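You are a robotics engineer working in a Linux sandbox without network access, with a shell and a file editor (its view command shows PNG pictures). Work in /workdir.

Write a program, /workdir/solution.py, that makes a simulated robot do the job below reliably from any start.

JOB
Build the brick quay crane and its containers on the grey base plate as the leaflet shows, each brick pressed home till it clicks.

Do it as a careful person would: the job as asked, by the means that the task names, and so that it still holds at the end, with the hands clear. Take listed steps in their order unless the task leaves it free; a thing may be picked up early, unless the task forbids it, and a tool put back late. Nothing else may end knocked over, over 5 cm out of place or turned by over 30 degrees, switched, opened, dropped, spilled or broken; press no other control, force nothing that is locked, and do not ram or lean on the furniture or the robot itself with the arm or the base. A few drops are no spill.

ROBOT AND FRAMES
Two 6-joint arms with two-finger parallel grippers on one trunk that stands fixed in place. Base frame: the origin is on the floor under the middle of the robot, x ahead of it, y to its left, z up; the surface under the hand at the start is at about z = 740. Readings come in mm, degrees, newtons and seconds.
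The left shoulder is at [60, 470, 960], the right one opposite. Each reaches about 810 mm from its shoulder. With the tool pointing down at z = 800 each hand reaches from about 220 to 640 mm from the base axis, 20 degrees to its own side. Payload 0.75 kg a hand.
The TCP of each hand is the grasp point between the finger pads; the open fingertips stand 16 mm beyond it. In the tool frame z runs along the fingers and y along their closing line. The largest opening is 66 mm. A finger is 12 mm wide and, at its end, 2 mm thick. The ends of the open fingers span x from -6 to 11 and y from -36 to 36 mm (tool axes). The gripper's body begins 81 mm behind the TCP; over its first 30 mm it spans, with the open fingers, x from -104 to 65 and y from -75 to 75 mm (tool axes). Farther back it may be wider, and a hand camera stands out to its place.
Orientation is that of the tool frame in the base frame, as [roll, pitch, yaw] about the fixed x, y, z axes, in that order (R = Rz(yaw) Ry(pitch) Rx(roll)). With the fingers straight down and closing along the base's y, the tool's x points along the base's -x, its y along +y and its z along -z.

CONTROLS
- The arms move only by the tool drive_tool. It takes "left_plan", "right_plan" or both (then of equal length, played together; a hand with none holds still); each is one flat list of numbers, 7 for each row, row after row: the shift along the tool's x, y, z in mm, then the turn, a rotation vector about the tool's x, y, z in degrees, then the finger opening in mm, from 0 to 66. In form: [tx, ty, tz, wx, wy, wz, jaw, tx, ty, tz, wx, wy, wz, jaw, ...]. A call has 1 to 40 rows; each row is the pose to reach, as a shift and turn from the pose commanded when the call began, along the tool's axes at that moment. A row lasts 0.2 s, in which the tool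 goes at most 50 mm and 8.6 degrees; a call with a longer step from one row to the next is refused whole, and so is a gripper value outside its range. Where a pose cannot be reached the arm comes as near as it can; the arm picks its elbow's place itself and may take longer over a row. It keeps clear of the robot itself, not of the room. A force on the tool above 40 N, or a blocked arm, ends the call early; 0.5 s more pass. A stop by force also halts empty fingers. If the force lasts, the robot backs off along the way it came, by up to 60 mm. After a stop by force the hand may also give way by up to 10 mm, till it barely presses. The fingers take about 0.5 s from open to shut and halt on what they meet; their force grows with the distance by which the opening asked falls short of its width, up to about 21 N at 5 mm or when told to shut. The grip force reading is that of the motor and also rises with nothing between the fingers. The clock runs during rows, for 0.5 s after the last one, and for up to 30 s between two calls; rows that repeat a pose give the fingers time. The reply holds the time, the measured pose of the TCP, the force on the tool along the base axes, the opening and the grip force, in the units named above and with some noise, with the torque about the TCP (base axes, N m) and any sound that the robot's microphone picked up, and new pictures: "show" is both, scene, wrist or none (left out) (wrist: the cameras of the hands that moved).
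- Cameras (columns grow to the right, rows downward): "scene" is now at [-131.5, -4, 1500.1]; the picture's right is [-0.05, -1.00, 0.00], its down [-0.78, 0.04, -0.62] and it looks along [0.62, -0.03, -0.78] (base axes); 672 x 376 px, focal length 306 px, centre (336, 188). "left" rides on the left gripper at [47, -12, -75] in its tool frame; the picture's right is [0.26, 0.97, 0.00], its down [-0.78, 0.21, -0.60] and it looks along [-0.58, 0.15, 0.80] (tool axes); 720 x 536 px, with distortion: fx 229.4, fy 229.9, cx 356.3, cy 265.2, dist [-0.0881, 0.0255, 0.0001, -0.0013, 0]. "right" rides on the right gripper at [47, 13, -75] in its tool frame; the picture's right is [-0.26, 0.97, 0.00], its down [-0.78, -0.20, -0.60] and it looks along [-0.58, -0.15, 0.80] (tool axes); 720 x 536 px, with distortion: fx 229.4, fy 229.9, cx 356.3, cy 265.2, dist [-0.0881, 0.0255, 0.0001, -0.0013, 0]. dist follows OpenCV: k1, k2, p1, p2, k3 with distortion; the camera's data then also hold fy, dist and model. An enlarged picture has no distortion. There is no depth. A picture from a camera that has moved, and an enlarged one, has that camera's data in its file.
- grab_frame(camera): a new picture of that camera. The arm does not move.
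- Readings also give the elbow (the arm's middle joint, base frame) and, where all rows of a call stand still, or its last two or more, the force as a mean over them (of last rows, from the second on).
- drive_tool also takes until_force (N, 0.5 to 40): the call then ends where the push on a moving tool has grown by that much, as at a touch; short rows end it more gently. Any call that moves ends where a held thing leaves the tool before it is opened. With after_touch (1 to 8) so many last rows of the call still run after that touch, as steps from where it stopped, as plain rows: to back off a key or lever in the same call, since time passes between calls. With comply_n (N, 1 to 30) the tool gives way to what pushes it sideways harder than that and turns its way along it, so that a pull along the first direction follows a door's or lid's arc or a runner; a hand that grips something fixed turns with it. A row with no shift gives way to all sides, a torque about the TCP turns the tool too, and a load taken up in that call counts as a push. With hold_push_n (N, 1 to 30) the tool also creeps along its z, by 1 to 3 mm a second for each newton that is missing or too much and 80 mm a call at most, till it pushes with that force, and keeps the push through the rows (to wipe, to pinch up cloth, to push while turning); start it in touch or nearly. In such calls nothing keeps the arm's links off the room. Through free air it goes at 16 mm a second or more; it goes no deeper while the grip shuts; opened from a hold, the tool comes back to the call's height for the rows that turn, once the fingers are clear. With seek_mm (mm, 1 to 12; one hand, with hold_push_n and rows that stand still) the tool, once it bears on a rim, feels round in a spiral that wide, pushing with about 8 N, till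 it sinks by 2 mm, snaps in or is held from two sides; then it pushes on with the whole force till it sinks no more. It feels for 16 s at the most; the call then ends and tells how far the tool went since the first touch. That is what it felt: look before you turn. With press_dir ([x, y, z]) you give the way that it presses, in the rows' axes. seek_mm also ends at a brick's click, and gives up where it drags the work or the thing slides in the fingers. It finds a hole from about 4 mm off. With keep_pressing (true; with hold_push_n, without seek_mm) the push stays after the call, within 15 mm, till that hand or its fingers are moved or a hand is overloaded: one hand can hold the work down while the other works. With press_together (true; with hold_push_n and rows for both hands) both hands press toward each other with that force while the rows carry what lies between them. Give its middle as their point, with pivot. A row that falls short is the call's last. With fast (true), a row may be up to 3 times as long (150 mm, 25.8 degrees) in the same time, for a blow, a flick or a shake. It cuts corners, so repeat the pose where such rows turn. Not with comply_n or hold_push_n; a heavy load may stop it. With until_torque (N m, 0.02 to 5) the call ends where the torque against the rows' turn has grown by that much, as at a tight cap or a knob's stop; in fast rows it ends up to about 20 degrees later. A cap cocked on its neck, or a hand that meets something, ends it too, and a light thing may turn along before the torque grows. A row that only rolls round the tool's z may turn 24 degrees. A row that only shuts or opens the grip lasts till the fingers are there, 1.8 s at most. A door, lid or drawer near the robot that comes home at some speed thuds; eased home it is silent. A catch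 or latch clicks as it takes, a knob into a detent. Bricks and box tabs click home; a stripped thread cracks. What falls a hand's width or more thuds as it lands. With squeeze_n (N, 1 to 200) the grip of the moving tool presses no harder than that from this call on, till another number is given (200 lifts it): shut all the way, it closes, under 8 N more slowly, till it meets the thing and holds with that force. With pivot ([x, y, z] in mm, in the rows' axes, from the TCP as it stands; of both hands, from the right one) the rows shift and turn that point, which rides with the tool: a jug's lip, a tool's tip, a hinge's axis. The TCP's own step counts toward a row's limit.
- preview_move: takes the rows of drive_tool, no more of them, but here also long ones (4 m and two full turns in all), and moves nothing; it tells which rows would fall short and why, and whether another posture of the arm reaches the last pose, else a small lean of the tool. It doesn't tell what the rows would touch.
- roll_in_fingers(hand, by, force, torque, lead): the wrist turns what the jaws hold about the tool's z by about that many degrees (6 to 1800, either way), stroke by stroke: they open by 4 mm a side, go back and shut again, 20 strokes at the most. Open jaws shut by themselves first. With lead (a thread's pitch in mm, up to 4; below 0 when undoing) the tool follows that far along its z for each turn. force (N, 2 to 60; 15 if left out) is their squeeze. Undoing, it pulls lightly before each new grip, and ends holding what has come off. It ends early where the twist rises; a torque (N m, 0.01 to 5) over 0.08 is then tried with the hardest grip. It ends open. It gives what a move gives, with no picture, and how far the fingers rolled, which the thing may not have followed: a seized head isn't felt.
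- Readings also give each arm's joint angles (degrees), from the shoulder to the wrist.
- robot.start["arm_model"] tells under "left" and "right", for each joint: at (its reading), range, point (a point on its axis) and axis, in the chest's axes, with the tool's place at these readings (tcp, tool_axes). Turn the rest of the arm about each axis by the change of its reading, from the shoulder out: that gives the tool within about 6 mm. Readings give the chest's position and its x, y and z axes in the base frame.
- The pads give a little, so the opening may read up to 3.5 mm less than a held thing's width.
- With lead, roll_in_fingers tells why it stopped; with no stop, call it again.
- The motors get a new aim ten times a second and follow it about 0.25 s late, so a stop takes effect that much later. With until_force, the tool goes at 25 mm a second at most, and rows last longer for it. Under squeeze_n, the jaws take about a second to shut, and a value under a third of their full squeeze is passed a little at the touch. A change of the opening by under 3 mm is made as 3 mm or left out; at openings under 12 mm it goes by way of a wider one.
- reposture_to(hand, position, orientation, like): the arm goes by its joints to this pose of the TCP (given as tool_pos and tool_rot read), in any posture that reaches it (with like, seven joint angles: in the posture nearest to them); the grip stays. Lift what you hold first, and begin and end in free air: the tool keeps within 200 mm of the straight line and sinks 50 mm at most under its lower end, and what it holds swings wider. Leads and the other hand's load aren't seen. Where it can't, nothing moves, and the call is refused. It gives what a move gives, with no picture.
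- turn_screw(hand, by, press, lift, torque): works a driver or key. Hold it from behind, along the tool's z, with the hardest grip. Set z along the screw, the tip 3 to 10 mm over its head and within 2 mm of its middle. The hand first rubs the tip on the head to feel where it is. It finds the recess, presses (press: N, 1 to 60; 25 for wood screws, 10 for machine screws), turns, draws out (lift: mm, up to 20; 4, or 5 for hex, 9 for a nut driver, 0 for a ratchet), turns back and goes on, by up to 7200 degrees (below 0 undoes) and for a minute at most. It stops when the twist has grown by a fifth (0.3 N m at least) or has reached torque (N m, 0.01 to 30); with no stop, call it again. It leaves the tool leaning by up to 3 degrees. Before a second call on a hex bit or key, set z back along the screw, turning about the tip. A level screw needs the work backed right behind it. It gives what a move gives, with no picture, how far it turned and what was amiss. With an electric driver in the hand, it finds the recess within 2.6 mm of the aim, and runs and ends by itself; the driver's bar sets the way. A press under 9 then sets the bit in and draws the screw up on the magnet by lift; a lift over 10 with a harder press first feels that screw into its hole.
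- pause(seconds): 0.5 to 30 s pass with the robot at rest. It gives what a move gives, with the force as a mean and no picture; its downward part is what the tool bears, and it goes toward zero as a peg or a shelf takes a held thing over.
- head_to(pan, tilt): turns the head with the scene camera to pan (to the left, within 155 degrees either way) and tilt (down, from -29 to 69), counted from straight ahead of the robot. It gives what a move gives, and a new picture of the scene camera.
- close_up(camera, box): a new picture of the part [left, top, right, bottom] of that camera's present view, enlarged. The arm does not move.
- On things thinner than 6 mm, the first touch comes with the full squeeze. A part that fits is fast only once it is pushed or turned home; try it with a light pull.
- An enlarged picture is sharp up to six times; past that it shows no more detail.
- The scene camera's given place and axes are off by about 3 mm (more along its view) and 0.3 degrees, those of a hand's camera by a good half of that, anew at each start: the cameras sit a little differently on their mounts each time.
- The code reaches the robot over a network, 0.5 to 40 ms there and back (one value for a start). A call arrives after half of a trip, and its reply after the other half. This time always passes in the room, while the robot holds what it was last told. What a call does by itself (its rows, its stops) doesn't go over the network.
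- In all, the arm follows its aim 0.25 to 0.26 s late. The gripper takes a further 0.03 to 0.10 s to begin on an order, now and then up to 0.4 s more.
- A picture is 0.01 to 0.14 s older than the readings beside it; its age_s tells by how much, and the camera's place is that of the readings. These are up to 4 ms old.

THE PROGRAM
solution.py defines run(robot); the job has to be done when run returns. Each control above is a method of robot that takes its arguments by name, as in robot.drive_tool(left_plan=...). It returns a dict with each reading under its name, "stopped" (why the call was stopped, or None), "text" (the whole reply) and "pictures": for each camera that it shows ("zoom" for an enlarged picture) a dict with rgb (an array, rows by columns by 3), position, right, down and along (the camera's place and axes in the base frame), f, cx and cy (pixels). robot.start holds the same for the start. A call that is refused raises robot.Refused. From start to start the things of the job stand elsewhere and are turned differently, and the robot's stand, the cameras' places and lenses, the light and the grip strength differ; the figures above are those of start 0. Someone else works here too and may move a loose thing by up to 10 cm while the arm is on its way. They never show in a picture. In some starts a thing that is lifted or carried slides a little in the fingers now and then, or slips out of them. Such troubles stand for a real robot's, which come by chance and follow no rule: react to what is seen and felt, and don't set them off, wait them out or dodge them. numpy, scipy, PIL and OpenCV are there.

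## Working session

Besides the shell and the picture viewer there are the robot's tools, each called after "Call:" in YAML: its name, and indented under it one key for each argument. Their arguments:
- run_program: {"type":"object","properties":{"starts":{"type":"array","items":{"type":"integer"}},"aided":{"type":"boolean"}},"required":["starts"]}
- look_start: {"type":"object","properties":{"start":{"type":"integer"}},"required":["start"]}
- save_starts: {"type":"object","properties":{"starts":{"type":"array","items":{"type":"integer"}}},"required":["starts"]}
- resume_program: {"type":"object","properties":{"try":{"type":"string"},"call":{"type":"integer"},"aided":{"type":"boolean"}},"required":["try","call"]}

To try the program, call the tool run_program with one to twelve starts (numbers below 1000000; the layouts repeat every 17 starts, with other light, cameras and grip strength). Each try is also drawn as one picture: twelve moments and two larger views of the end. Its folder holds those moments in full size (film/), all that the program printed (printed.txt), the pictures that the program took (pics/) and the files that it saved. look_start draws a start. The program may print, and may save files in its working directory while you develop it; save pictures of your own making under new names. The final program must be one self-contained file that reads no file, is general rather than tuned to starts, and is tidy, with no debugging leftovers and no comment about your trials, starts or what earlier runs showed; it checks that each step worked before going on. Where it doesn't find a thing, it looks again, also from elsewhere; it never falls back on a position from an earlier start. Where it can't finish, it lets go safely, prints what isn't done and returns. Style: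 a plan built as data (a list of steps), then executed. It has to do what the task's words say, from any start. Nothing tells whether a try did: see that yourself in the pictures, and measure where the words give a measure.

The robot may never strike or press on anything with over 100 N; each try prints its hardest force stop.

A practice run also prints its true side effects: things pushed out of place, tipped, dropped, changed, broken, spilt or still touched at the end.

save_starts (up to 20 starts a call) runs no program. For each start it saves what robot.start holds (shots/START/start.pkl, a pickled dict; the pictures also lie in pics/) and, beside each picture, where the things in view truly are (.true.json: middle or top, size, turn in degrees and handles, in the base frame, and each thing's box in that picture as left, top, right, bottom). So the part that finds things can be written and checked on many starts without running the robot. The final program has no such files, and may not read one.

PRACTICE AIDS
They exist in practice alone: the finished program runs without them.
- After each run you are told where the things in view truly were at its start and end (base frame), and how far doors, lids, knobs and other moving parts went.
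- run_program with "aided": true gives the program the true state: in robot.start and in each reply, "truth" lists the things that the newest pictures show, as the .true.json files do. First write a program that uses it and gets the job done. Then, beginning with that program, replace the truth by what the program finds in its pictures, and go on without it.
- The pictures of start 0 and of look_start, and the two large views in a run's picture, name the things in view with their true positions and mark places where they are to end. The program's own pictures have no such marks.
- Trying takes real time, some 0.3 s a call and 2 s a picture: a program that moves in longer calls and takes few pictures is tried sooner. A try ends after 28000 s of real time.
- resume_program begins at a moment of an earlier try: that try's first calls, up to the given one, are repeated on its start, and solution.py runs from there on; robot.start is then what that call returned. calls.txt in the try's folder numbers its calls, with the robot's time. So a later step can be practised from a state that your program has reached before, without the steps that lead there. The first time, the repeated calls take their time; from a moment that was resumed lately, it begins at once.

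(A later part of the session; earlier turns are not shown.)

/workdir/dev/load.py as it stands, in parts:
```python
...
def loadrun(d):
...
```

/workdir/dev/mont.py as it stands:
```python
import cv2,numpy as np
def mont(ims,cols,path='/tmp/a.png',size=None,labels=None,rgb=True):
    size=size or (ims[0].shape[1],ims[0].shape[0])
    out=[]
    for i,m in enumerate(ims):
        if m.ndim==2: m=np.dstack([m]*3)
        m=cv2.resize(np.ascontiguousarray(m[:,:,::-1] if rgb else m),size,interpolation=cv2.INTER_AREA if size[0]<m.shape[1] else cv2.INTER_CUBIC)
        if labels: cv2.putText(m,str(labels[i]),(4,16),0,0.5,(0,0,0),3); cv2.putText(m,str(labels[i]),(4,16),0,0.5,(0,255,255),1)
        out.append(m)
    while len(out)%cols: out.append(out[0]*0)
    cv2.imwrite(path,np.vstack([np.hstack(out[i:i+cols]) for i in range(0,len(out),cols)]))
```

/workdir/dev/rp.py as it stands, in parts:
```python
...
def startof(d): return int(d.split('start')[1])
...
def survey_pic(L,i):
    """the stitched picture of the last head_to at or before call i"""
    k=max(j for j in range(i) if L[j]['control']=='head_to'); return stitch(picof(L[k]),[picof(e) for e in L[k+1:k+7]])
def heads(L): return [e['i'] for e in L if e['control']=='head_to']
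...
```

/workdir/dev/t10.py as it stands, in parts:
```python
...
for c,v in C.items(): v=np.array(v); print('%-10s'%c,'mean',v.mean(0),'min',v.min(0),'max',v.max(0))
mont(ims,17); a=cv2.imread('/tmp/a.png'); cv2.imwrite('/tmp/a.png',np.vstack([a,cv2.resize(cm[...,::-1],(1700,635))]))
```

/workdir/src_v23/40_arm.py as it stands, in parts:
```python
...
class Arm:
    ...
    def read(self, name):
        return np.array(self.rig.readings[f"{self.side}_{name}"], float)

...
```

```bash
cd /workdir && cat src/70_builder.py; cat dev/trace.py; cat dev/mk.sh; cat dev/ed.py
```

```text
# ---------------------------------------------------------------------------------------------- building

HEAD_VIEWS = ((-6, 52), (-18, 54), (8, 50))
ON_STUDS = 3.9                                  # a part that rests on the studs' tops is this high over its seat
ALIGNED = 0.55                                  # the studs surely take a part from this far off
NUDGES = np.vstack([np.zeros((2, 3)), 0.6 * ring(4)])
TAPS, CARRIES, ATTEMPTS = 12, 10, 7


def forces_for(name):
    """How hard a held part is pressed; any harder and it would slide in the fingers."""
    return (10, 15) if is_narrow(name) else (12, 20) if KINDS[name].length == 2 or is_flat(name) else (12, 20, 26)


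def push_spots(steps):
    """Where fingers can push on these parts, over each group of studs that holds one."""
    for k, step in enumerate(steps):
        kind, studs = KINDS[step.kind], studs_under(step)
        for group in [studs] if kind.length <= 4 else [studs[:4], studs[-4:], studs]:
            spot = seat_of(step) + group.mean(0) + (6 * (kind.form == "slope"), 0, kind.height + 1.5)
            if all((np.abs(spot - seat_of(other))[:2] > half_size(other.kind)).any() for other in steps[k + 1:]):
                yield spot


class Builder:
    """Knows what lies where, and carries the steps out."""

    def __init__(self, robot):
        self.rig = Rig(robot)
        self.hands = [Hand(self.rig, side) for side in ("left", "right")]
        self.at_work = list(self.hands)
        self.plate, self.built, self.loose = None, (), []
        self.bare_ground = Ground(np.zeros(MAP_SIZE, np.float32), np.zeros(MAP_SIZE, bool))
        self.pressed = False                    # whether the next step's part may be stuck on its studs

    @property
    def on_plate(self):
        """The steps whose parts stand on the base plate, whether they are home or not."""
        return tuple(PLAN[:len(self.built) + (self.pressed and not any(hand.load for hand in self.hands))])

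    def ground(self, without=None, before=None):
        """All that stands on the table, now or when a later step is due."""
        parts = [part for part in self.loose if part is not without]
        if self.plate is not None:
            steps = PLAN[:PLAN.index(before)] if before else self.on_plate
            parts += [Part("base plate", self.plate)]
            parts += [Part(step.kind, self.plate @ pose(seat_of(step))) for step in steps]
        return self.bare_ground.with_parts(parts)

    def things(self):
        plate = shape_of("base plate", self.on_plate), standing(self.plate)
        return [plate] + [(shape_of(part.name), part.pose) for part in self.loose]

    def forget(self, part):
        self.loose = [other for other in self.loose if other is not part]

    # ------------------------------------------------------------------ getting about

    def travel(self, hand, goal):
        self.park(but=hand)
        self.at_work = [hand]
        hand.move(*plan_way(hand, hand.drawn_in(goal), self.ground()))

    def park(self, but=None):
        for hand in [hand for hand in self.at_work if hand is not but]:
            hand.move(*plan_way(hand, offset(330, hand.shoulder[1], TABLE + 350) @ DOWN, self.ground()))
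            self.at_work.remove(hand)

    # ------------------------------------------------------------------ looking

    def survey(self):
        """Finds the base plate and the loose parts with the head, which turns further while any is missing."""
        self.park()
        names = [step.kind for step in PLAN[len(self.built) + self.pressed:]]
        for hand in self.hands:
            if hand.load:
                names.remove(hand.load.name)
        findings = []
        for pan, tilt in HEAD_VIEWS:
            survey = Survey(self.rig.head_picture(pan, tilt))
            plate = survey.find_plate(self.on_plate, self.plate)
            if plate is not None:
                parts = survey.find_parts(names) if names else []
                findings.append((plate, parts + survey.hidden_parts(names, parts, self.loose), survey.ground()))
                if len(findings[-1][1]) == len(names):
                    break
        if not findings:
            raise Trouble("the base plate is not to be seen")
        self.plate, self.loose, self.bare_ground = max(findings, key=lambda finding: len(finding[1]))
        if not self.built and self.plate[1, 0] > 0:
            self.plate = self.plate @ offset(rz=180)        # the leaflet's front is the side toward the robot

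    def search(self, name):
        """Looks for a part with the hands' cameras, first behind the crane, where the head cannot see."""
        for spot in [self.plate[:2, 3] + (80, 0), *product((300, 430, 560), (-350, -120, 120, 350))]:
            hand = min(self.hands, key=lambda hand: norm(spot - hand.shoulder[:2]))
            self.calibrate(hand)
            hand.jaw = 66.0
            self.travel(hand, offset(*spot, TABLE + 200) @ DOWN)
            picture = hand.look()
            picture.pose = hand.camera(picture)
            survey = Survey(picture)
            for shape, at in self.things() + [(finger_shape(66, FINGER_CUTS[:3]), hand.pose)]:
                survey.set_aside(shape, at)
            found = survey.find_parts([name])
            if found:
                self.loose += found
                return
        raise Trouble(f"no {name} is to be seen")

    def calibrate(self, hand):
        """Shows the hand's camera the base plate and some of the parts from four sides, unless it has seen them."""
        if hand.calibrated:
            return
        hand.jaw, pictures, ground = 66.0, [], self.ground().grown(CLEARANCE)
        spots = np.array([at[:2, 3] for _, at in self.things()])
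        costs = norm(spots - hand.shoulder[:2]) / 100 - 2 * (np.arange(len(spots)) == 0)
        for yaw in np.sign(hand.shoulder[1]) * np.array([0, 40, -50, -120]):
            views = np.array([hand.drawn_in(offset(*spot, TABLE + 115, rz=yaw) @ DOWN, 560) for spot in spots])
            best = np.argmin(costs + tool_costs(hand, views, 66, ground))
            costs += 3 * (norm(spots - spots[best]) < 70)
            self.travel(hand, views[best])
            pictures.append(hand.look())
        hand.calibrate(pictures, self.things())

    def find_part(self, hand, part, expected, reach):
        """The part's pose as this hand sees it.  A part that is not there is forgotten."""
        fit = hand.locate(hand.look(), shape_of(part.name), standing(expected, part.pose[2, 3]), reach)
        if fit.score < least_score(part.name):
            self.forget(part)
            raise Trouble(f"the {part.name} is not where it was")
        part.pose[:] = standing(fit.pose, part.pose[2, 3])
        return pose(fit.pose[:3, 3], expected[:3, :3]) if is_narrow(part.name) else fit.pose

    def find_plate(self, hand, reaches=(8,)):
        """Takes the base plate to be where this hand sees it, and gives the picture.

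        A plate that has been moved is left to the head, since the hand may see neither of its ends.
        """
        shape, picture = shape_of("base plate", self.on_plate), hand.look()
        for reach in reaches:
            fit = hand.locate(picture, shape, standing(self.plate), reach)
            if fit.score > least_score("base plate") and norm((fit.pose - self.plate)[:2, 3]) < PITCH / 2:
                self.plate = fit.pose
                return picture
        raise Trouble("the base plate is not where it was")

    def compare(self, hand, step, seat):
        """How far beside its stud the held part's worst socket is, and how high the sockets are over the seat."""
        if not hand.measure_load() or hand.overhang > 2:
            raise Trouble(f"the {step.kind} sits badly in the fingers")
        shifts = apply(inverse(self.plate @ seat) @ hand.pose @ hand.load.pose, studs_under(step)) - studs_under(step)
        return norm(shifts[:, :2]).max(), shifts[:, 2].mean()

    def looks_home(self, hand, step):
        """Whether the hand, from above, sees the step's part right at its seat."""
        picture = self.find_plate(hand)
        plate = inverse(hand.camera(picture)) @ self.plate
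        seat, screens = plate @ pose(seat_of(step)), hand.screens() + [(shape_of("base plate", self.built), plate)]
        fit = fit_shape(picture, shape_of(step.kind), seat, screens, slack=(3, 3, 0.05, 0.1, 0.1, 1))
        return fit.score > least_score(step.kind) + 0.1 and norm((fit.pose - seat)[:3, 3]) < 0.5

    # ------------------------------------------------------------------ handling

    def pick(self, part, carry):
        """Takes the part, unless it is seen to stand so that the carry has to be planned anew."""
        hand, grasp, flat = carry.hand, carry.grasp, is_flat(part.name)
        hand.jaw = carry.opening
        self.travel(hand, raised(carry.source @ grasp, HOVER))
        seen = self.find_part(hand, part, carry.source, 10)
        moved = offset_of(inverse(carry.source) @ seen)
        if norm(moved[:2]) > 6 or abs(moved[5]) > 8 or hand.spare(seen @ grasp) < 0:
            return False
        for allowed in (1.5, 2.0, 2.5, 3.0):
            hand.descend(seen @ grasp, (allowed - 0.5) * flat)
            seen = self.find_part(hand, part, seen, 3)
            along, across, above = apply(inverse(seen) @ hand.pose, TIP) - apply(grasp, TIP)
            hand.make_up_for(seen @ grasp, flat and above < 2)
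            if max(abs(along), abs(across) / 2, abs(above) * (1.4 if flat else 0.7)) < allowed:
                break
        else:
            raise Trouble(f"the fingers do not get down beside the {part.name}")
        ways = hand.grip(Part(part.name, seen))
        self.forget(part)
        hand.rise(HOVER)
        hand.measure_load(ways)
        return True

    def put_down(self, hand, opening, places):
        name, grasp = hand.load.name, inverse(hand.load.pose)
        opening = min(max(opening, round(hand.gap) + 12), 66)
        _, place = best_place(hand, name, grasp, opening, places, self.ground())
        self.travel(hand, raised(place @ grasp, HOVER))
        hand.measure_load()
        place = raised(place, max(hand.overhang, 0))
        for beyond in (1.0, 2.5, 4.0):
            hand.descend(place @ inverse(hand.load.pose), beyond)
            landed = hand.pose @ hand.load.pose
            if landed[2, 3] < place[2, 3] + 1.5 * beyond:
                break
        else:
            raise Trouble(f"something lies where the {name} was to be put down")
        hand.release(opening)
        self.loose.append(Part(name, standing(landed)))
        hand.rise(HOVER)

    def tap(self, hand, step, seat, beyond):
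        """Brings the held part down to the studs' tops and compares it with its seat."""
        tool = seat @ offset(z=ON_STUDS) @ inverse(hand.load.pose)
        hand.descend(self.plate @ tool, beyond)
        self.find_plate(hand, (2, 8))
        hand.make_up_for(self.plate @ tool, beyond > 0)
        return self.compare(hand, step, seat)

    def set_on_studs(self, hand, step, seat):
        """Sets the held part lightly on its studs, as often as it takes to meet them.  Gives its height then.

        A first descent in free air tells where the arm comes to rest.  How deep a narrow part sits in the fingers is
        then felt by standing it on the rim of its stud.
        """
        self.tap(hand, step, seat @ offset(z=4), 0)
        if is_narrow(step.kind):
            hand.lower_load(self.tap(hand, step, seat @ offset(y=3), 2.7)[1] - ON_STUDS)
        for allowed in ALIGNED + 0.025 * np.arange(TAPS):
            aside, above = (0, 0) if self.rig.clicked else self.tap(hand, step, seat, 1.5)
            if aside < allowed and above < ON_STUDS + 2.5:
                return above
        raise Trouble(f"the {step.kind} does not come to rest over its studs")

    def fit_on(self, hand, step, seat):
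        """Presses the held part on, till it clicks or has at least sunk onto its studs, and lets go of it."""
        self.travel(hand, raised(self.plate @ seat, 35) @ inverse(hand.load.pose))
        self.find_plate(hand)
        self.compare(hand, step, seat)
        self.rig.clicks = min(self.rig.clicks, 0)
        for nudge in NUDGES:
            before = self.set_on_studs(hand, step, seat @ pose(nudge))
            self.pressed = True
            hand.press_home(apply(hand.load.pose, studs_under(step).mean(0)), forces_for(step.kind))
            if self.rig.clicked:
                break
            self.find_plate(hand, (2, 8))
            aside, above = self.compare(hand, step, seat)
            if aside < 1 and above < max(min(before, ON_STUDS + 0.5) - 0.9, ON_STUDS - 0.7):
                break
            self.pressed = False
        else:
            raise Trouble(f"the {step.kind} does not go onto its studs")
        hand.release(opening_for(step.kind) - 4)
        hand.rise(45)

    def poke(self, spot, shift=np.zeros(3)):
        """Stands a hand's shut fingers on a spot that is given in the base plate's frame."""
        hand, tool = best_poke(self.hands, self.plate, spot, self.ground(), shift)
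        tool = inverse(self.plate) @ tool
        self.calibrate(hand)
        hand.jaw = 0.0
        self.travel(hand, raised(self.plate @ tool, 35))
        self.find_plate(hand)
        hand.descend(self.plate @ tool, 1.0)
        return hand

    def push_home(self, step):
        """Pushes on a part, harder and harder, till it clicks; and on all the others, as one may have come loose."""
        for effort, spot in [*product((2, 3), push_spots([step])), *product((3,), push_spots(self.on_plate)),
                             *product((4,), push_spots([step]))]:
            hand = self.poke(spot)
            hand.press_home(TIP, (14, 21, 27, 33)[:effort])
            hand.rise(40)
            if self.rig.clicked:
                return True
        return self.looks_home(hand, step)

    def settle(self, step):
        """A part that was pressed on is built once it is home; if it won't go home, it is a loose part again."""
        if self.rig.clicked or self.push_home(step):
            self.built += (step,)
        else:
            self.loose.append(Part(step.kind, raised(self.plate @ pose(seat_of(step)), ON_STUDS)))
        self.pressed, self.rig.clicks = False, 0

    def draw_plate_in(self, step):
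        """Slides the base plate nearer if the hands cannot reach the step's seat."""
        shift = plate_shift(self.hands, PLAN[PLAN.index(step):], self.plate, self.bare_ground, self.loose)
        if shift.any():
            hand = self.poke(PLATE * UP, shift)
            hand.drag(shift)
            hand.rise(HOVER)
            self.plate = pose(shift) @ self.plate
            self.survey()

    # ------------------------------------------------------------------ the steps

    def carry_aside(self, step, chosen):
        """A part that this step would wall in, if there is one, and the carry that takes it away."""
        def pick_cost(part, before):
            return min(loose_picks(hand, part, self.ground(part, before))[0].cost for hand in self.hands)

        later = PLAN[PLAN.index(step) + 1:]
        for part in self.loose:
            due = [other for other in later if other.kind == part.name]
            if due and part is not chosen and norm((part.pose - self.plate @ pose(seat_of(step)))[:2, 3]) < 150:
                cost = pick_cost(part, later[0])
                if cost > 2.5 and cost > pick_cost(part, step) + 0.5:
                    grounds = self.ground(part), self.ground(part, due[-1])
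                    carry = best_relay(self.hands, due[-1], part, self.plate, *grounds)
                    if carry.cost < np.inf:
                        return part, carry
        return None

    def choose_carry(self, step):
        if all(part.name != step.kind for part in self.loose):
            self.search(step.kind)
        options = [(part, next_carry(self.hands, step, part, self.plate, self.ground(part)))
                   for part in self.loose if part.name == step.kind]
        part, carry = min(options, key=lambda option: (option[0].pose[2, 3] == TABLE, option[1].cost
                                                       + norm((option[0].pose - self.plate)[:2, 3]) / 300))
        if carry.cost == np.inf:
            raise Trouble(f"the {step.kind} is out of reach")
        return self.carry_aside(step, part) or (part, carry)

    def make_carry(self, part, carry, step):
        if not carry.hand.calibrated:
            self.calibrate(carry.hand)
        elif self.pick(part, carry):
            if carry.seat is None:
                self.put_down(carry.hand, carry.opening, carry.places)
            else:
                self.fit_on(carry.hand, step, carry.seat)

    def build(self, step):
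        self.draw_plate_in(step)
        for _ in range(CARRIES):
            if not self.pressed:
                self.make_carry(*self.choose_carry(step), step)
            if self.pressed:
                self.settle(step)
            if step in self.built:
                return
        raise Trouble(f"no good way is found for the {step.kind}")

    def recover(self):
        """Gets the hands clear and empty, and looks at everything anew."""
        self.pressed |= self.rig.clicked
        for hand in self.at_work:
            if hand.load and (self.pressed or hand.gap < 8):
                hand.release(opening_for(hand.load.name) - 4)
            hand.rise(40)
        self.survey()
        for hand in self.hands:
            if hand.load:
                poses = free_places(hand.load.name, self.ground(), self.hands, self.plate)
                self.put_down(hand, opening_for(hand.load.name), Places(poses, np.zeros(len(poses))))

    def carry_out(self, step):
        for hand in self.hands:
            hand.shunned = []
        for attempt in range(ATTEMPTS):
            try:
                if attempt or self.plate is None:
                    self.recover()
                self.build(step)
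                return True
            except Trouble as trouble:
                print(f"panel {step.panel}, {step.kind}: {trouble}")
                for hand in self.at_work:
                    hand.shunned.append(hand.pose)
                    hand.calibrated &= attempt % 2 == 0
        return False

    def finish(self):
        for _ in range(3):
            with suppress(Trouble):
                return self.recover()


def run(robot):
    builder = Builder(robot)
    for step in PLAN:
        if not builder.carry_out(step):
            break
    builder.finish()
    left = PLAN[len(builder.built):]
    if left:
        print("not done:", ", ".join(f"{step.kind} (panel {step.panel})" for step in left))


# ---- dev tracing
import pickle as _pk, time as _time, traceback as _tb
np.set_printoptions(precision=1,suppress=True,linewidth=220)
_LOG=[]; _TR=[]; _ST=dict(taps=0,pics=0,surveys=0,pushes=0,picks=0); _B=[]
def _t(*a): _TR.append('%4d '%len(_LOG)+' '.join(('%.2f'%x if isinstance(x,(float,np.floating)) else str(x)) for x in a))
def note(**k): _LOG[-1]['notes'].update(k)
_call0=Rig.call
def _call(self,control,**a):
    r=_call0(self,control,**a)
    e={k:v for k,v in r.items() if k not in('pictures','text')}
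    e['extra']=[l for l in r['text'].split('\n') if not l.startswith(('left_','right_','chest','head pan','t:','left joints','right joints','truth','stops so far')) and 'times;' not in l]
    e['pictures']={c:{k:v for k,v in p.items() if k!='rgb'} for c,p in r.get('pictures',{}).items()}
    e['control']=control; e['args']=a; e['notes']={}; _ST['pics']+=len(e['pictures'])
    _LOG.append(e)
    if e['extra']: _t('      >>',e['extra'])
    return r
Rig.call=_call
def _wrap(cls,name,before=None,after=None):
    f=getattr(cls,name)
    def g(self,*a,**k):
        c=before(self,*a,**k) if before else None
        try: r=f(self,*a,**k)
        except Trouble as e:
            if not hasattr(e,'told'): e.told=1; _t('!!!!',name,e)
            raise
        if after: after(self,r,c,*a,**k)
        return r
    setattr(cls,name,g)
_FITS=[]; _fs=fit_shape
def fit_shape(*a,**k): f=_fs(*a,**k); _FITS.append(f); del _FITS[:-6]; return f
def _fitof(h):
    f=[f for f in _FITS if np.allclose(h.mount@f.pose,h.load.pose)]; return (f[0].score,f[0].count) if f else (0.0,0)
def _count(k): _ST[k]+=1
def _xy(T): return np.r_[T[:2,3],yaw_of(T)]
def _hs(h): return dict(side=h.side,errors=h.errors.copy(),doubt=h.doubt.copy(),mount=h.mount,gap=h.gap,load=tuple(h.load) if h.load else None,trail=h.trail.copy(),given=(h.given_mount,h.shoulder,h.lengths))
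_wrap(Builder,'__init__',after=lambda s,r,c,*a:_B.append(s))
_wrap(Builder,'build',lambda s,step:(_t('== STEP',PLAN.index(step),step.kind,'t=%.0f'%s.rig.readings['t']),note(state=dict(built=len(s.built),plate=s.plate,loose=[(p.name,p.pose.copy()) for p in s.loose],hands=[_hs(h) for h in s.hands]))))
_wrap(Builder,'survey',lambda s,*a:_count('surveys'),lambda s,r,c,*a:(_t('survey plate',_xy(s.plate),'loose',len(s.loose),'built',len(s.built)),note(survey=dict(plate=s.plate,loose=[(p.name,p.pose.copy()) for p in s.loose],built=len(s.built)))))
_wrap(Hand,'calibrate',lambda h,*a:_t(' calibrate',h.side),lambda h,r,c,*a:_t(' calibrated',h.errors,'mount',(h.mount-h.given_mount)[:3,3]))
def _desc(k):
    g=k.grasp; return 'lean %.0f roll %.0f twist %.0f open %d cost %.1f'%(np.degrees(np.arctan2(g[2,0],-g[2,2])),np.degrees(np.arcsin(g[2,1])),np.degrees(np.arctan(-g[0,1]/g[1,1])),k.opening,k.cost)
_wrap(Builder,'pick',lambda s,p,k:(_count('picks'),_t(' pick',k.hand.side,p.name,_xy(k.source),_desc(k))),lambda s,r,c,*a:r or _t(' replan'))
_wrap(Builder,'put_down',lambda s,h,*a:_t(' put_down',h.side),lambda s,r,c,*a:_t(' put',_xy(s.loose[-1].pose)))
_wrap(Builder,'fit_on',lambda s,h,*a:_t(' fit_on',h.side),lambda s,r,c,*a:_t(' fitted',s.rig.clicked))
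_wrap(Builder,'push_home',lambda s,*a:(_count('pushes'),_t(' push_home')),lambda s,r,c,*a:_t(' pushed',r))
_wrap(Builder,'looks_home',after=lambda s,r,c,*a:_t('   home',r))
_wrap(Builder,'search',lambda s,n:_t(' search',n))
_wrap(Arm,'drag',lambda h,sh:_t(' drag',h.side,sh))
_wrap(Hand,'locate',lambda h,pic,sh,ex,reach:note(locate=dict(_hs(h),expected=ex,reach=reach,shape=sh.key)),lambda h,f,c,pic,sh,ex,reach:(note(found=f.pose,after=h.errors.copy()),_t('   locate',f.score,f.count,offset_of(inverse(ex)@f.pose))))
_wrap(Hand,'measure_load',lambda h,*a:_hs(h),lambda h,f,c,*a:(note(load=c,found=h.load.pose),_t('   load',*_fitof(h),offset_of(inverse(c['load'][1])@h.load.pose),'gap',h.gap,'over %.1f'%h.overhang)))
_wrap(Hand,'grip',after=lambda h,r,c,p:_t('   grip',h.gap))
_wrap(Arm,'descend',after=lambda h,r,c,goal,*a,**k:(_count('taps'),_t('  descend miss',apply(h.pose,TIP)-apply(goal,TIP),'Fz',h.read('wrist_force')[2]),note(descend=dict(goal=h.joints_for(goal),got=h.joints,cmd=h.solve(h.aim),trail=h.trail.copy(),side=h.side))))
_wrap(Arm,'press',lambda h,f,p:h.pose,lambda h,r,c,f,p:_t('  press',f,'moved',apply(h.pose,p)-apply(c,p),'F',h.read('wrist_force')))
_so=shape_of
def shape_of(*a): s=_so(*a); s.key=(a[0],tuple(tuple(x) for x in a[1]) if a[1:] else ()); return s
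_wrap(Builder,'compare',after=lambda s,r,c,h,step,seat:_t('   rel %s miss %.2f'%(offset_of(inverse(s.plate@seat)@h.pose@h.load.pose),r[0])))
_wrap(Hand,'lower_load',lambda h,d:_t('   lower',d))
_run=run
def run(robot):
    t0=_time.time()
    try: _run(robot)
    except Exception: _t(_tb.format_exc()); print(_tb.format_exc())
    finally:
        _pk.dump(_LOG,open('log.pkl','wb')); open('trace.txt','w').write('\n'.join(_TR)+'\n')
        print('built',len(_B[0].built),'heard',{k:sum(str(e.get('heard')).count(k) for e in _LOG) for k in ('click','pop','thud')},'calls',len(_LOG),_ST,'real %.0f'%(_time.time()-t0))
#!/bin/bash
# dev/mk.sh extra files... -> solution.py
cd /workdir; cat src/*.py "$@" > solution.py; python3 -m py_compile solution.py && echo ok
def sub(f,a,b,n=1):
    s=open(f).read(); assert s.count(a)==n,(f,a,s.count(a)); open(f,'w').write(s.replace(a,b))
def between(f,a,b,new):
    s=open(f).read(); assert s.count(a)==1,(f,a,s.count(a)); i=s.index(a); j=s.index(b,i); open(f,'w').write(s[:i]+new+s[j:])
HD,G,F,S,A,H,P,B=('/workdir/src/'+n+'.py' for n in ('00_head','10_geometry','20_fit','30_survey','40_arm','50_hand','60_planner','70_builder')); T='/workdir/dev/trace.py'
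```

```bash
cd /workdir && ls runs | grep 023 && cat dev/third.py && python3 dev/third.py '023*' 2>&1 | tail -40; grep -h '!!!!' runs/023*/trace.txt
```

```text
023_start14
023_start51
023_start53
023_start54
023_start55
023_start56
023_start57
023_start59
023_start61
023_start63
023_start64
023_start67
# third-party moves: things that jump on the table between two truths that lie few calls apart
import pickle,glob,sys,numpy as np
for a in sys.argv[1:]:
  for d in sorted(glob.glob('/workdir/runs/'+a)):
    try: L=pickle.load(open(d+'/log.pkl','rb'))
    except: continue
    last={}; grips=[i for i,e in enumerate(L) if any(k.endswith('_plan') and v[-1]==0 for k,v in e.get('args',{}).items())]
    for i,e in enumerate(L):
        T=e.get('truth') or []; names=[t['name'] for t in T]
        for t in T:
            if 'centre' not in t or t['name'] in('yellow two-by-two brick','black two-by-two brick') or names.count(t['name'])>1: continue
            v=np.array(t['centre']+[t.get('yaw',0)])
            if t['name'] in last:
                j,w=last[t['name']]
                if np.linalg.norm((v-w)[:2])>10 and abs(v[2]-w[2])<3 and (not any(j<=g<=i for g in grips) or 'base' in t['name']): print(d[-11:],j+1,i+1,t['name'],v-w)
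            last[t['name']]=(i,v)
023_start14 93 94 black round brick [55.  6.  0.  0.]
023_start55 94 95 black round brick [-53.  31.   0.   1.]
023_start55 385 386 grey base plate [-20. -15.   0.   0.]
023_start57 164 165 green two-by-four brick [50. 84.  0. -2.]
023_start59 376 377 yellow two-by-ten building plate [-6. 52.  0.  1.]
023_start59 377 378 yellow two-by-ten building plate [-2. 18.  0.  0.]
023_start63 21 22 red two-by-four brick [58. 13.  0.  2.]
023_start64 176 177 green two-by-four brick [-21. -49.   0.  -2.]
  95 !!!! pick the black bollard is not where it was
  96 !!!! pick the black bollard is not where it was
 141 !!!! pick the black 2x2 is not where it was
 166 !!!! pick the green 2x4 is not where it was
 379 !!!! pick the yellow beam is not where it was
  23 !!!! pick the red 2x4 is not where it was
 178 !!!! pick the green 2x4 is not where it was
```

```bash
cd /workdir && ls runs/023_start51 && ls runs/023_start51/film && ls shots/3 shots/3/pics && cat dev/rp.py && cat dev/sl.py && cat dev/ev.py && du -sh runs && df -h . | tail -1
```

```text
calls.txt
film
film.png
log.pkl
pics
printed.txt
solution.py
trace.txt
00_0s.png
01_73s.png
02_101s.png
03_150s.png
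04_215s.png
05_288s.png
06_398s.png
07_493s.png
08_680s.png
09_932s.png
10_1035s.png
11_1112s.png
shots/3:
pics
start.pkl

shots/3/pics:
000_left.json
000_left.png
000_left.true.json
000_right.json
000_right.png
000_right.true.json
000_scene.json
000_scene.png
000_scene.true.json
exec(open('/workdir/dev/load.py').read())
class FakeRobot:
    def __init__(s,n):
        s.start=pickle.load(open('/workdir/shots/%d/start.pkl'%(n if os.path.exists('/workdir/shots/%d'%n) else n%17),'rb'))
def startof(d): return int(d.split('start')[1])
def hand_at(d,e,st):
    """a Hand in the state that a note recorded"""
    rig=Rig(FakeRobot(startof(d))); h=Hand(rig,st['side']); rig.readings={**rig.readings,**e,st['side']+'_finger_gap':st['gap']}
    h.errors,h.doubt,h.mount,h.trail=st['errors'].copy(),st['doubt'].copy(),st['mount'],st['trail']; h.load=Part(*st['load']) if st['load'] else None
    if 'given' in st: h.given_mount,h.shoulder,h.lengths=st['given']
    h.given_mount,h.mount=(offset(*offset_of(m)) for m in (h.given_mount,h.mount))
    return h
def survey_pic(L,i):
    """the stitched picture of the last head_to at or before call i"""
    k=max(j for j in range(i) if L[j]['control']=='head_to'); return stitch(picof(L[k]),[picof(e) for e in L[k+1:k+7]])
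def heads(L): return [e['i'] for e in L if e['control']=='head_to']
def crop_at(p,xyz,w=500):
    c=p.project(apply(inverse(p.pose),xyz)); return cv2.getRectSubPix(p.rgb,(w,w*3//4),tuple(map(float,c.round())))
# load measurements that jump or score low; low locate scores
import sys,glob,re,numpy as np
for a in sys.argv[1:]:
  for d in sorted(glob.glob('/workdir/runs/'+a)):
    first=False; out=[]
    for l in open(d+'/trace.txt'):
        if ' pick ' in l and '!!' not in l: pk=re.sub(r' *\[.*\]','',' '.join(l.split()[2:])).replace('lean ','l').replace('roll ','r').replace('twist ','t').split(' open')[0]; ctx='pick'
        elif ' grip ' in l: first=True
        elif 'fit_on' in l or 'put_down' in l or 'press' in l or 'descend' in l: ctx=l.split()[1]
        m=re.match(r' *(\d+) +(load|locate) (\S+) (\d+) \[(.*)\]',l)
        if m:
            v=np.array(m[5].split(),float); sc=float(m[3])
            if m[2]=='load':
                if sc<.46 or np.abs(v[:3]).max()>(2 if first else 1) or np.abs(v[3:5]).max()>(4 if first else 2): out.append('  %s load %s %s %s %s %s'%(m[1],'first' if first else ctx,pk,m[3],m[4],v.tolist()))
                first=False
            elif 0<sc<.5 and int(m[1])>25 and 'calib' not in last: out.append('  %s locate %s %s %s %s %s'%(m[1],ctx,pk,m[3],m[4],v.tolist()))
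        if 'locate' not in l: last=l
    print(d.split('/')[-1]); print('\n'.join(out))
# truth events: what moved at which call
import pickle,sys,glob,numpy as np
for d in sys.argv[1:]:
  for d in sorted(glob.glob('/workdir/runs/'+d)):
    L=pickle.load(open(d+'/log.pkl','rb')); last=None; out=[]; step=None
    for i,e in enumerate(L):
        if 'state' in e['notes']: step=e['notes']['state']['built']
        for t in e.get('truth') or []:
            if t['name']=='grey base plate':
                v=np.array(t['centre']+[t['yaw']])
                if last is not None and (np.abs(v-last)>2.5).any(): out.append('%d(s%s):%s'%(i+1,step,(v-last).astype(int)))
                last=v
    print(d.split('/')[-1],' '.join(out))
5.7G	runs
/dev/vda        252G  7.6G   74G  10% /
```

```bash
cd /workdir && grep -l 'black 2x2 is not where' runs/023*/trace.txt; python3 dev/sl.py '023*'; python3 dev/ev.py '023*'; tail -qn1 runs/023*/printed.txt
```

```text
runs/023_start56/trace.txt
023_start14
  95 locate pick right black bollard l0 r0 t-0 0.07 109 [14.0, 9.5, -0.0, 0.0, -0.0, 0.0]
  219 load first right white 2x3 l0 r0 t-0 0.00 0 [0.7, -0.0, 0.2, 0.0, 0.3, -0.1]
  433 load first left red 2x2 l30 r7 t-0 0.74 197 [0.4, -1.2, 0.3, -6.2, -0.4, 0.1]
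023_start51
  30 load first right red 2x4 l6 r7 t-0 0.00 0 [-0.1, 1.5, 0.6, 6.3, -0.2, 0.4]
  209 load first right white 2x3 l12 r0 t-0 0.00 0 [0.4, 0.1, 1.5, 0.3, 0.2, 0.0]
023_start53
  184 load first left white 2x3 l24 r7 t-0 0.00 0 [-0.2, -1.6, -0.1, -7.5, 0.0, 0.6]
  541 load descend left blue slope l18 r0 t-0 0.55 149 [-0.9, -0.1, 0.5, -0.1, 2.5, 0.3]
  570 load press left blue slope l18 r0 t-0 0.62 149 [-0.3, 0.1, 0.5, -0.2, 2.9, 0.1]
  581 load press left blue slope l18 r0 t-0 0.62 151 [-0.2, -0.0, 0.3, -0.0, 2.2, 0.2]
023_start54

023_start55
  96 locate pick left black bollard l24 r0 t-0 0.07 45 [4.1, -14.8, -0.0, 0.0, -0.0, -2.5]
  519 locate pick right clear 2x2 l0 r0 t-0 0.48 229 [0.7, -0.3, 0.0, 0.0, 0.0, -0.6]
  521 locate descend right clear 2x2 l0 r0 t-0 0.48 229 [-0.0, -0.1, 0.4, 0.0, -0.2, -0.3]
  636 locate pick right black drum l0 r0 t-0 0.49 228 [-0.1, 0.3, -0.4, 0.0, 0.1, 0.1]
023_start56
  78 load descend right black bollard l18 r0 t-0 0.67 81 [-0.1, 0.3, 1.4, -0.1, -0.1, -0.0]
  129 load first left black 2x2 l-36 r7 t-0 0.81 219 [0.0, 1.6, 0.0, 7.1, -0.1, -0.0]
  141 locate descend right black 2x2 l0 r0 t-0 0.06 229 [-3.2, 1.5, -0.0, -0.0, -0.0, -0.8]
  232 load descend right white 2x3 l0 r0 t-0 0.00 0 [-0.0, 0.0, 0.0, 0.0, 0.0, 0.0]
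  480 load first left blue slope l24 r7 t-0 0.75 160 [-0.2, -1.5, 0.1, -6.8, 1.0, 0.3]
023_start57
  110 load fit_on right black 2x2 l0 r0 t-0 0.77 205 [0.2, -0.0, -3.5, 0.0, -1.1, 0.3]
  166 locate pick left green 2x4 l-12 r0 t-0 0.05 359 [11.9, -12.7, 0.0, 0.0, -0.0, -0.1]
  395 load fit_on right blue 2x2 l0 r0 t-0 0.75 205 [0.2, -0.0, -4.3, -0.0, -0.6, 0.2]
  427 load put_down left red 2x2 l0 r0 t-0 0.66 205 [-0.0, -0.0, -3.4, 0.0, 0.2, 0.0]
  458 locate pick right clear 2x2 l0 r0 t-0 0.42 229 [1.3, -0.1, -0.4, 0.0, 0.1, 0.3]
  460 locate descend right clear 2x2 l0 r0 t-0 0.47 229 [0.4, 0.0, -0.6, 0.1, 0.1, -0.6]
023_start59
  344 load first left yellow 2x2 l-18 r7 t-0 0.74 222 [-0.2, -1.5, 0.4, -7.3, -0.1, -0.1]
  379 locate pick left yellow beam l24 r0 t-0 0.03 785 [-7.7, 13.2, -0.0, 0.0, -0.0, -2.4]
  417 load fit_on right yellow beam l0 r0 t-0 0.00 0 [-0.3, 0.0, -2.5, -0.1, 3.8, 0.1]
  567 load first right black drum l12 r-7 t-0 0.65 205 [-0.3, 1.3, 1.1, 6.7, 0.1, 0.1]
  571 load put_down right black drum l12 r-7 t-0 0.30 194 [0.5, 2.1, 0.2, -0.1, -0.5, 1.9]
  589 load fit_on right blue slope l6 r0 t-0 0.54 170 [-0.5, 0.3, -2.2, 0.2, -1.2, 0.1]
023_start61
  28 load first left red 2x4 l-42 r7 t42 0.00 0 [-6.8, -1.1, 0.1, -5.8, 2.3, -1.3]
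023_start63
  218 load first right white 2x3 l12 r7 t-0 0.00 0 [0.3, -1.5, 0.1, -6.9, 0.2, -0.3]
023_start64
  178 locate pick left green 2x4 l6 r0 t-0 0.08 330 [2.2, 13.5, 0.1, 0.0, 0.0, -1.9]
  416 load press right yellow beam l0 r0 t-0 0.00 0 [-0.0, 0.0, 1.4, -0.1, 0.0, 0.0]
  506 locate descend right clear 2x2 l0 r0 t-0 0.47 229 [0.2, -0.2, -0.5, 0.1, 0.2, 0.3]
  640 load descend right orange lamp l0 r0 t-0 0.60 84 [0.3, -0.1, -1.1, 0.1, 1.7, -0.0]
023_start67
  291 load fit_on right yellow 2x2 l0 r0 t-0 0.79 205 [-0.0, -0.1, -2.0, -0.1, 0.5, 0.1]
  336 load put_down left yellow beam l0 r0 t-0 0.00 0 [0.1, -0.0, -3.3, -0.1, -0.1, 0.4]
  461 load fit_on right white roof l-12 r0 t-0 0.67 183 [0.0, 0.0, -3.4, 0.1, 0.3, 0.2]
  492 load first left blue slope l0 r-7 t-0 0.59 184 [-0.5, -1.1, 0.1, -5.3, 0.3, 0.3]
  496 load put_down left blue slope l0 r-7 t-0 0.00 0 [0.0, 0.0, 0.0, 0.0, 0.0, 0.0]
  573 load fit_on right orange lamp l0 r0 t-0 0.63 71 [0.1, -0.1, -3.7, 0.0, 1.4, 0.0]
  582 load descend right orange lamp l0 r0 t-0 0.61 72 [0.6, -0.1, -1.2, 0.0, -0.0, 0.0]
023_start14 509(s15):[3 1 0 0]
023_start51 
023_start53 119(s3):[-5  1  0  1]
023_start54 
023_start55 386(s11):[-20 -15   0   0]
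023_start56 
023_start57 153(s4):[-3 -1  0 -1]
023_start59 
023_start61 
023_start63 
023_start64 659(s18):[ 5 -1  0  1]
023_start67 183(s5):[ 4 -1  0 -2]
built 19 heard {'click': 19, 'pop': 0, 'thud': 0} calls 588 {'taps': 78, 'pics': 241, 'surveys': 3, 'pushes': 1, 'picks': 25} real 1584
built 19 heard {'click': 19, 'pop': 0, 'thud': 0} calls 622 {'taps': 87, 'pics': 249, 'surveys': 2, 'pushes': 1, 'picks': 27} real 1640
built 19 heard {'click': 19, 'pop': 0, 'thud': 0} calls 702 {'taps': 109, 'pics': 298, 'surveys': 2, 'pushes': 1, 'picks': 25} real 1930
built 19 heard {'click': 19, 'pop': 0, 'thud': 0} calls 627 {'taps': 84, 'pics': 245, 'surveys': 2, 'pushes': 1, 'picks': 27} real 1640
built 19 heard {'click': 19, 'pop': 0, 'thud': 0} calls 717 {'taps': 106, 'pics': 300, 'surveys': 4, 'pushes': 1, 'picks': 29} real 1849
built 19 heard {'click': 19, 'pop': 0, 'thud': 0} calls 569 {'taps': 75, 'pics': 234, 'surveys': 3, 'pushes': 1, 'picks': 24} real 1551
built 19 heard {'click': 19, 'pop': 0, 'thud': 0} calls 634 {'taps': 91, 'pics': 261, 'surveys': 3, 'pushes': 1, 'picks': 26} real 1678
built 19 heard {'click': 19, 'pop': 0, 'thud': 0} calls 666 {'taps': 98, 'pics': 274, 'surveys': 3, 'pushes': 1, 'picks': 27} real 1730
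built 19 heard {'click': 19, 'pop': 0, 'thud': 0} calls 659 {'taps': 92, 'pics': 256, 'surveys': 2, 'pushes': 1, 'picks': 27} real 1737
built 19 heard {'click': 19, 'pop': 0, 'thud': 0} calls 597 {'taps': 82, 'pics': 247, 'surveys': 3, 'pushes': 1, 'picks': 25} real 1681
built 19 heard {'click': 19, 'pop': 0, 'thud': 0} calls 669 {'taps': 102, 'pics': 286, 'surveys': 3, 'pushes': 1, 'picks': 26} real 1737
built 19 heard {'click': 19, 'pop': 0, 'thud': 0} calls 596 {'taps': 91, 'pics': 255, 'surveys': 2, 'pushes': 1, 'picks': 23} real 1614
```

View /workdir/runs/023_start51/film.png

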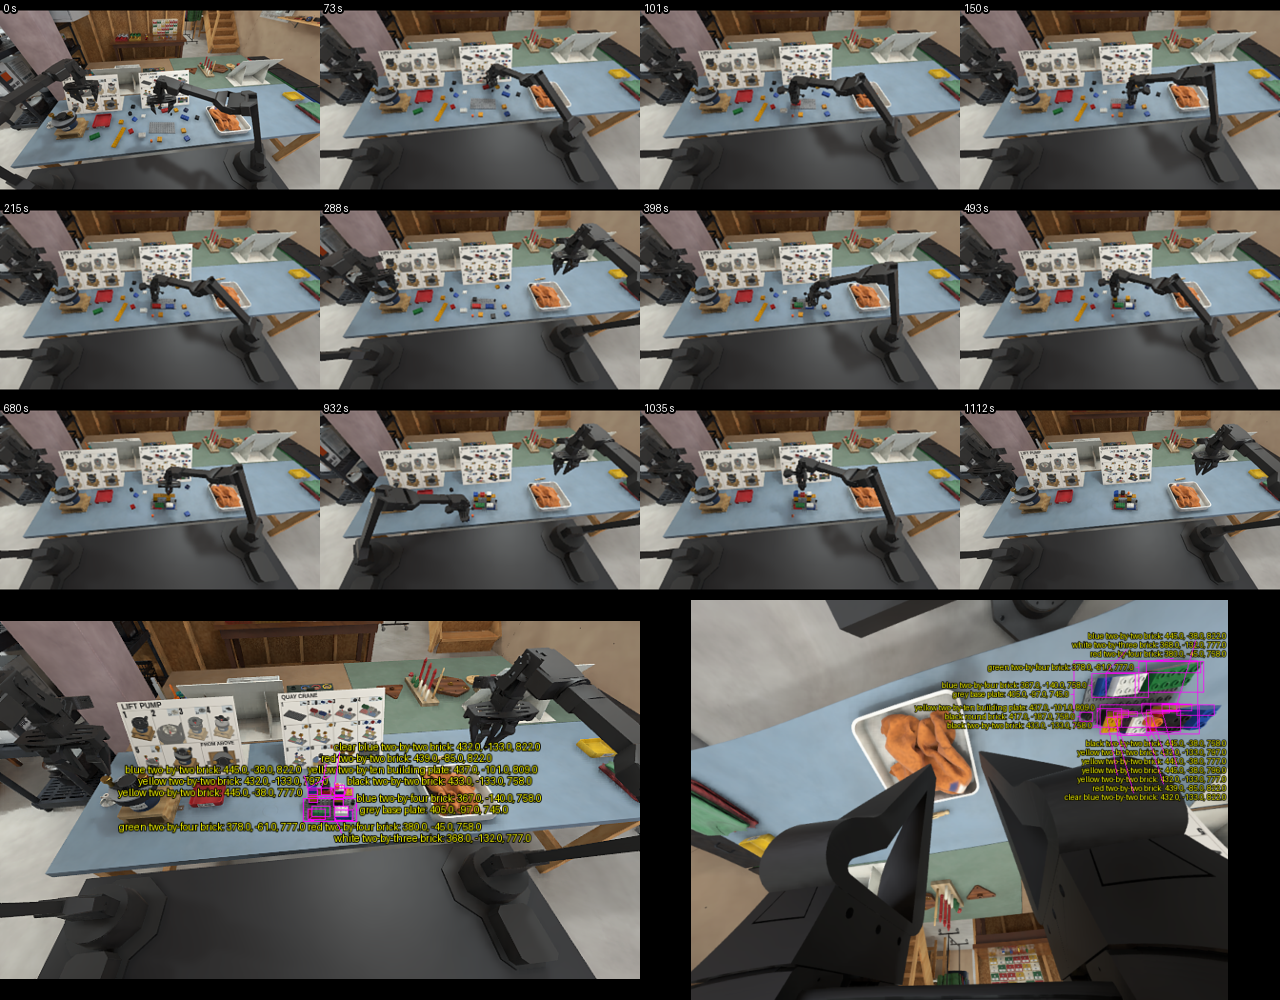

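```bash
cd /workdir && cat dev/load.py && cat > /tmp/l1.py <<'EOF'
exec(open('/workdir/dev/rp.py').read())
import glob
ds=sorted(glob.glob('/workdir/runs/02[23]_start*'),key=lambda d:startof(d)%17)
seen=set()
for d in ds:
    k=startof(d)%17
    if k in seen: continue
    seen.add(k)
    L=loadrun(d.split('/')[-1]) if True else None
    H=heads(L)
    p=survey_pic(L,H[0]+1); cv2.imwrite('/tmp/lay%d_a.png'%k,p.rgb[...,::-1])
    p=survey_pic(L,H[-1]+1); cv2.imwrite('/tmp/lay%d_z.png'%k,p.rgb[...,::-1])
    print(k,d,p.rgb.shape)
EOF
python3 /tmp/l1.py
```

```text
import glob,sys,pickle,time,json,os
sys.path.insert(0,'/workdir/dev')
from mont import mont
for _f in sorted(glob.glob('/workdir/src/*.py')): exec(compile(open(_f).read(),_f,'exec'))
np.set_printoptions(precision=2,suppress=True,linewidth=200)
MR=pose([46.62,11.65,-76.15],turn(-25.64,-33.38,100.82))
def draw(pic,items,scale=2,screens=(),crop=None,gain=1,dot=0):
    im=cv2.resize(np.clip(pic.rgb*float(gain),0,255).astype(np.uint8),None,fx=scale,fy=scale,interpolation=cv2.INTER_CUBIC); allp=[]
    for it in items:
        sh,T=it[:2]; e=visible_edges(pic,sh,T,it[2] if len(it)>2 else screens)
        px=(pic.project(apply(T,e[:,:3]))+.5)*scale-.5; allp.append(px)
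        for p in px: cv2.circle(im,(int(round(p[0])),int(round(p[1]))),1 if scale>=2 else dot,(255,0,255),-1)
    if crop:
        a=np.vstack(allp); c=(a.min(0)+a.max(0))/2 if len(a) else np.array([100,100]); h=int(max(np.ptp(a,axis=0))*crop) if len(a) else 100
        im=cv2.getRectSubPix(im,(h,h),(float(int(c[0])),float(int(c[1]))))
    return im
def six(T): return np.r_[T[:3,3],rotvec(T)]
def loadrun(d):
    d=glob.glob('/workdir/runs/'+d)[0]
    L=pickle.load(open(d+'/log.pkl','rb'))
    files=sorted(glob.glob(d+'/pics/*.png'),key=lambda f:int(os.path.basename(f).split('_')[0]))
    files=[f for f in files if not os.path.basename(f).startswith('000_')]
    k=0
    for i,e in enumerate(L):
        e['i']=i+1
        for c,p in e['pictures'].items():
            if k<len(files): e['file']=files[k]
            e['cam']=p; k+=1
    if k!=len(files): print('picture count differs',k,len(files))
    return L
def picof(e): return Picture(dict(e['cam'],rgb=cv2.imread(e['file'])[:,:,::-1]))
NAMES={'grey base plate':'base plate','red two-by-four brick':'red 2x4','blue two-by-four brick':'blue 2x4','green two-by-four brick':'green 2x4','white two-by-three brick':'white 2x3','black two-by-two brick':'black 2x2','yellow two-by-two brick':'yellow 2x2','blue two-by-two brick':'blue 2x2','red two-by-two brick':'red 2x2','clear blue two-by-two brick':'clear 2x2','yellow two-by-ten building plate':'yellow beam','black round brick':'black bollard','blue two-by-two sloped brick':'blue slope'}
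def truepose(t): return pose([*t['centre'][:2],t['foot_top_z'][0]],turn(z=t['yaw']))
NAMES.update({'white two-by-two building plate':'white roof','orange round brick':'orange lamp'})
def mosaic(d):
    L=loadrun(d); w=[e for e in L if 'wide' in e['notes']][0]
    return stitch(picof(w),[picof(e) for e in L if 'scan' in e['notes']][:6]),w['notes'].get('things') or w.get('truth')
0 /workdir/runs/023_start51 (733, 1962, 3)
1 /workdir/runs/022_start35 (733, 1962, 3)
2 /workdir/runs/023_start53 (733, 1962, 3)
3 /workdir/runs/023_start54 (733, 1962, 3)
4 /workdir/runs/022_start38 (733, 1962, 3)
5 /workdir/runs/023_start56 (733, 1962, 3)
6 /workdir/runs/023_start57 (733, 1962, 3)
7 /workdir/runs/022_start41 (733, 1962, 3)
8 /workdir/runs/023_start59 (733, 1962, 3)
9 /workdir/runs/022_start43 (733, 1962, 3)
10 /workdir/runs/022_start44 (733, 1962, 3)
11 /workdir/runs/022_start45 (733, 1962, 3)
12 /workdir/runs/023_start63 (733, 1962, 3)
13 /workdir/runs/023_start64 (733, 1962, 3)
14 /workdir/runs/023_start14 (733, 1962, 3)
15 /workdir/runs/022_start49 (733, 1962, 3)
16 /workdir/runs/023_start67 (733, 1962, 3)
```

View /tmp/lay0_z.png

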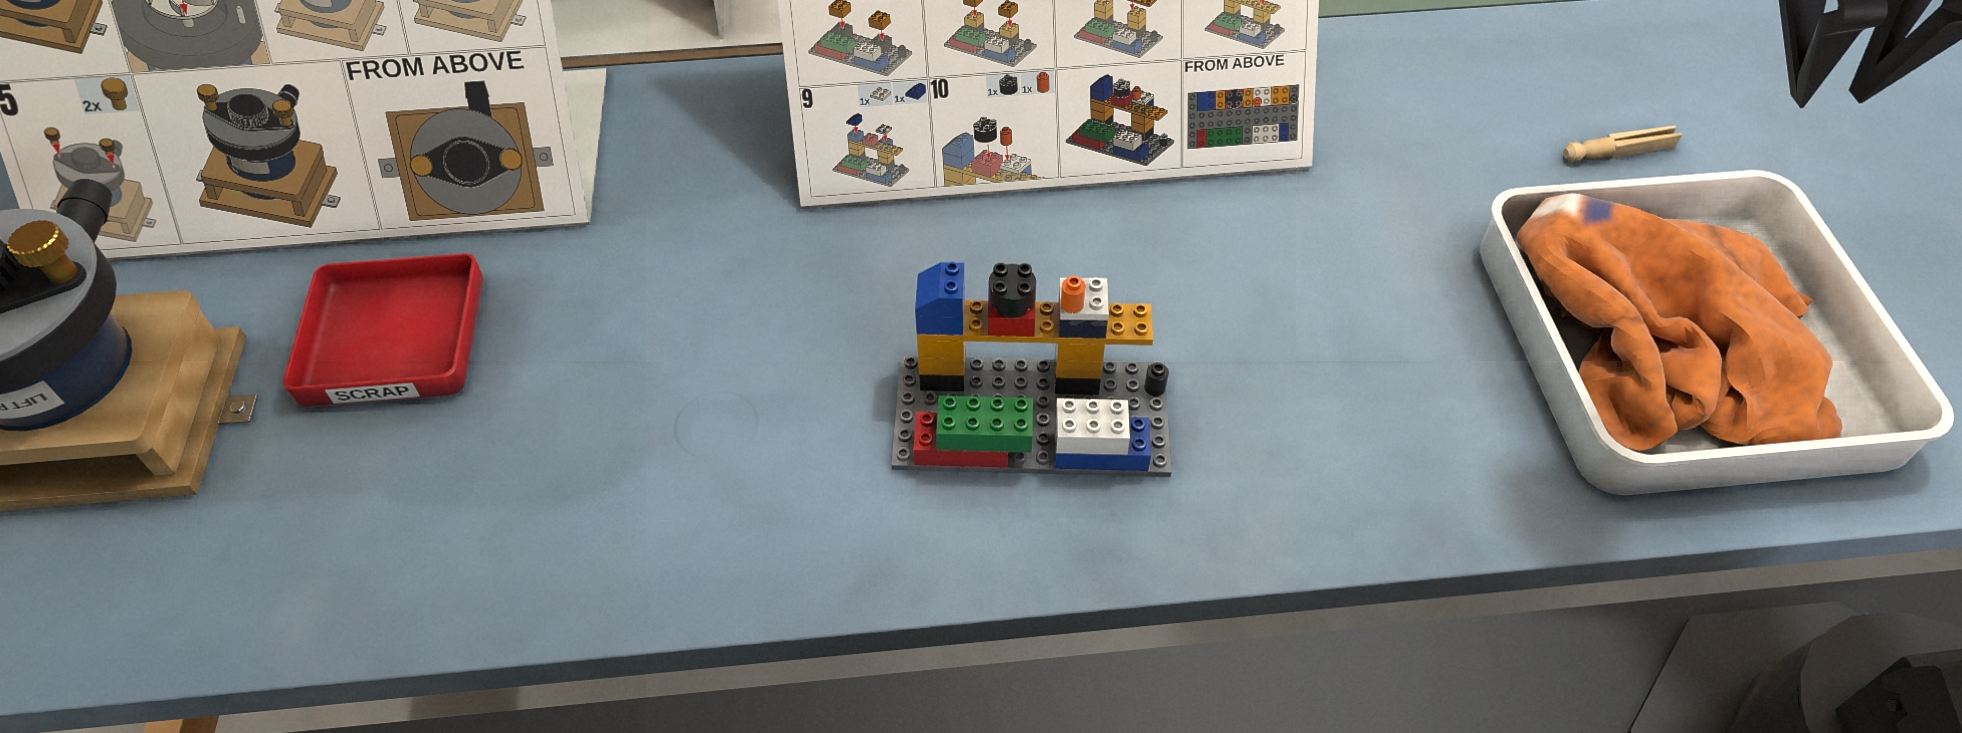

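```bash
cd /workdir && cat > /tmp/l2.py <<'EOF'
import cv2,numpy as np
ref=cv2.imread('/tmp/lay0_z.png'); sift=cv2.SIFT_create(contrastThreshold=0.02)
mask=np.zeros(ref.shape[:2],np.uint8); cv2.fillConvexPoly(mask,np.array([[780,0],[1320,0],[1312,168],[802,205]]),255)
k0,d0=sift.detectAndCompute(ref,mask)
R=cv2.getPerspectiveTransform(np.float32([[1057,63],[1307,53],[1303,160],[1061,178]]),np.float32([[0,0],[480,0],[480,230],[0,230]]))
out=[]
for k in range(17):
    im=cv2.imread('/tmp/lay%d_a.png'%k); k1,d1=sift.detectAndCompute(im,None)
    m=[a for a,b in cv2.BFMatcher().knnMatch(d0,d1,k=2) if a.distance<0.75*b.distance]
    H,inl=cv2.findHomography(np.float32([k1[a.trainIdx].pt for a in m]),np.float32([k0[a.queryIdx].pt for a in m]),cv2.RANSAC,2)
    print(k,len(m),inl.sum())
    w=cv2.warpPerspective(im,R@H,(480,230),flags=cv2.INTER_CUBIC); cv2.putText(w,str(k),(5,25),0,0.8,(0,0,255),2); out.append(w)
out+= [out[0]*0]*3
cv2.imwrite('/tmp/a.png',np.vstack([np.hstack(out[i:i+4]) for i in range(0,20,4)]))
EOF
python3 /tmp/l2.py
```

```text
0 508 471
1 334 259
2 376 296
3 265 192
4 364 290
5 326 271
6 351 280
7 323 253
8 321 236
9 297 214
10 324 239
11 300 212
12 350 274
13 286 212
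14 224 177
15 293 215
16 337 271
```

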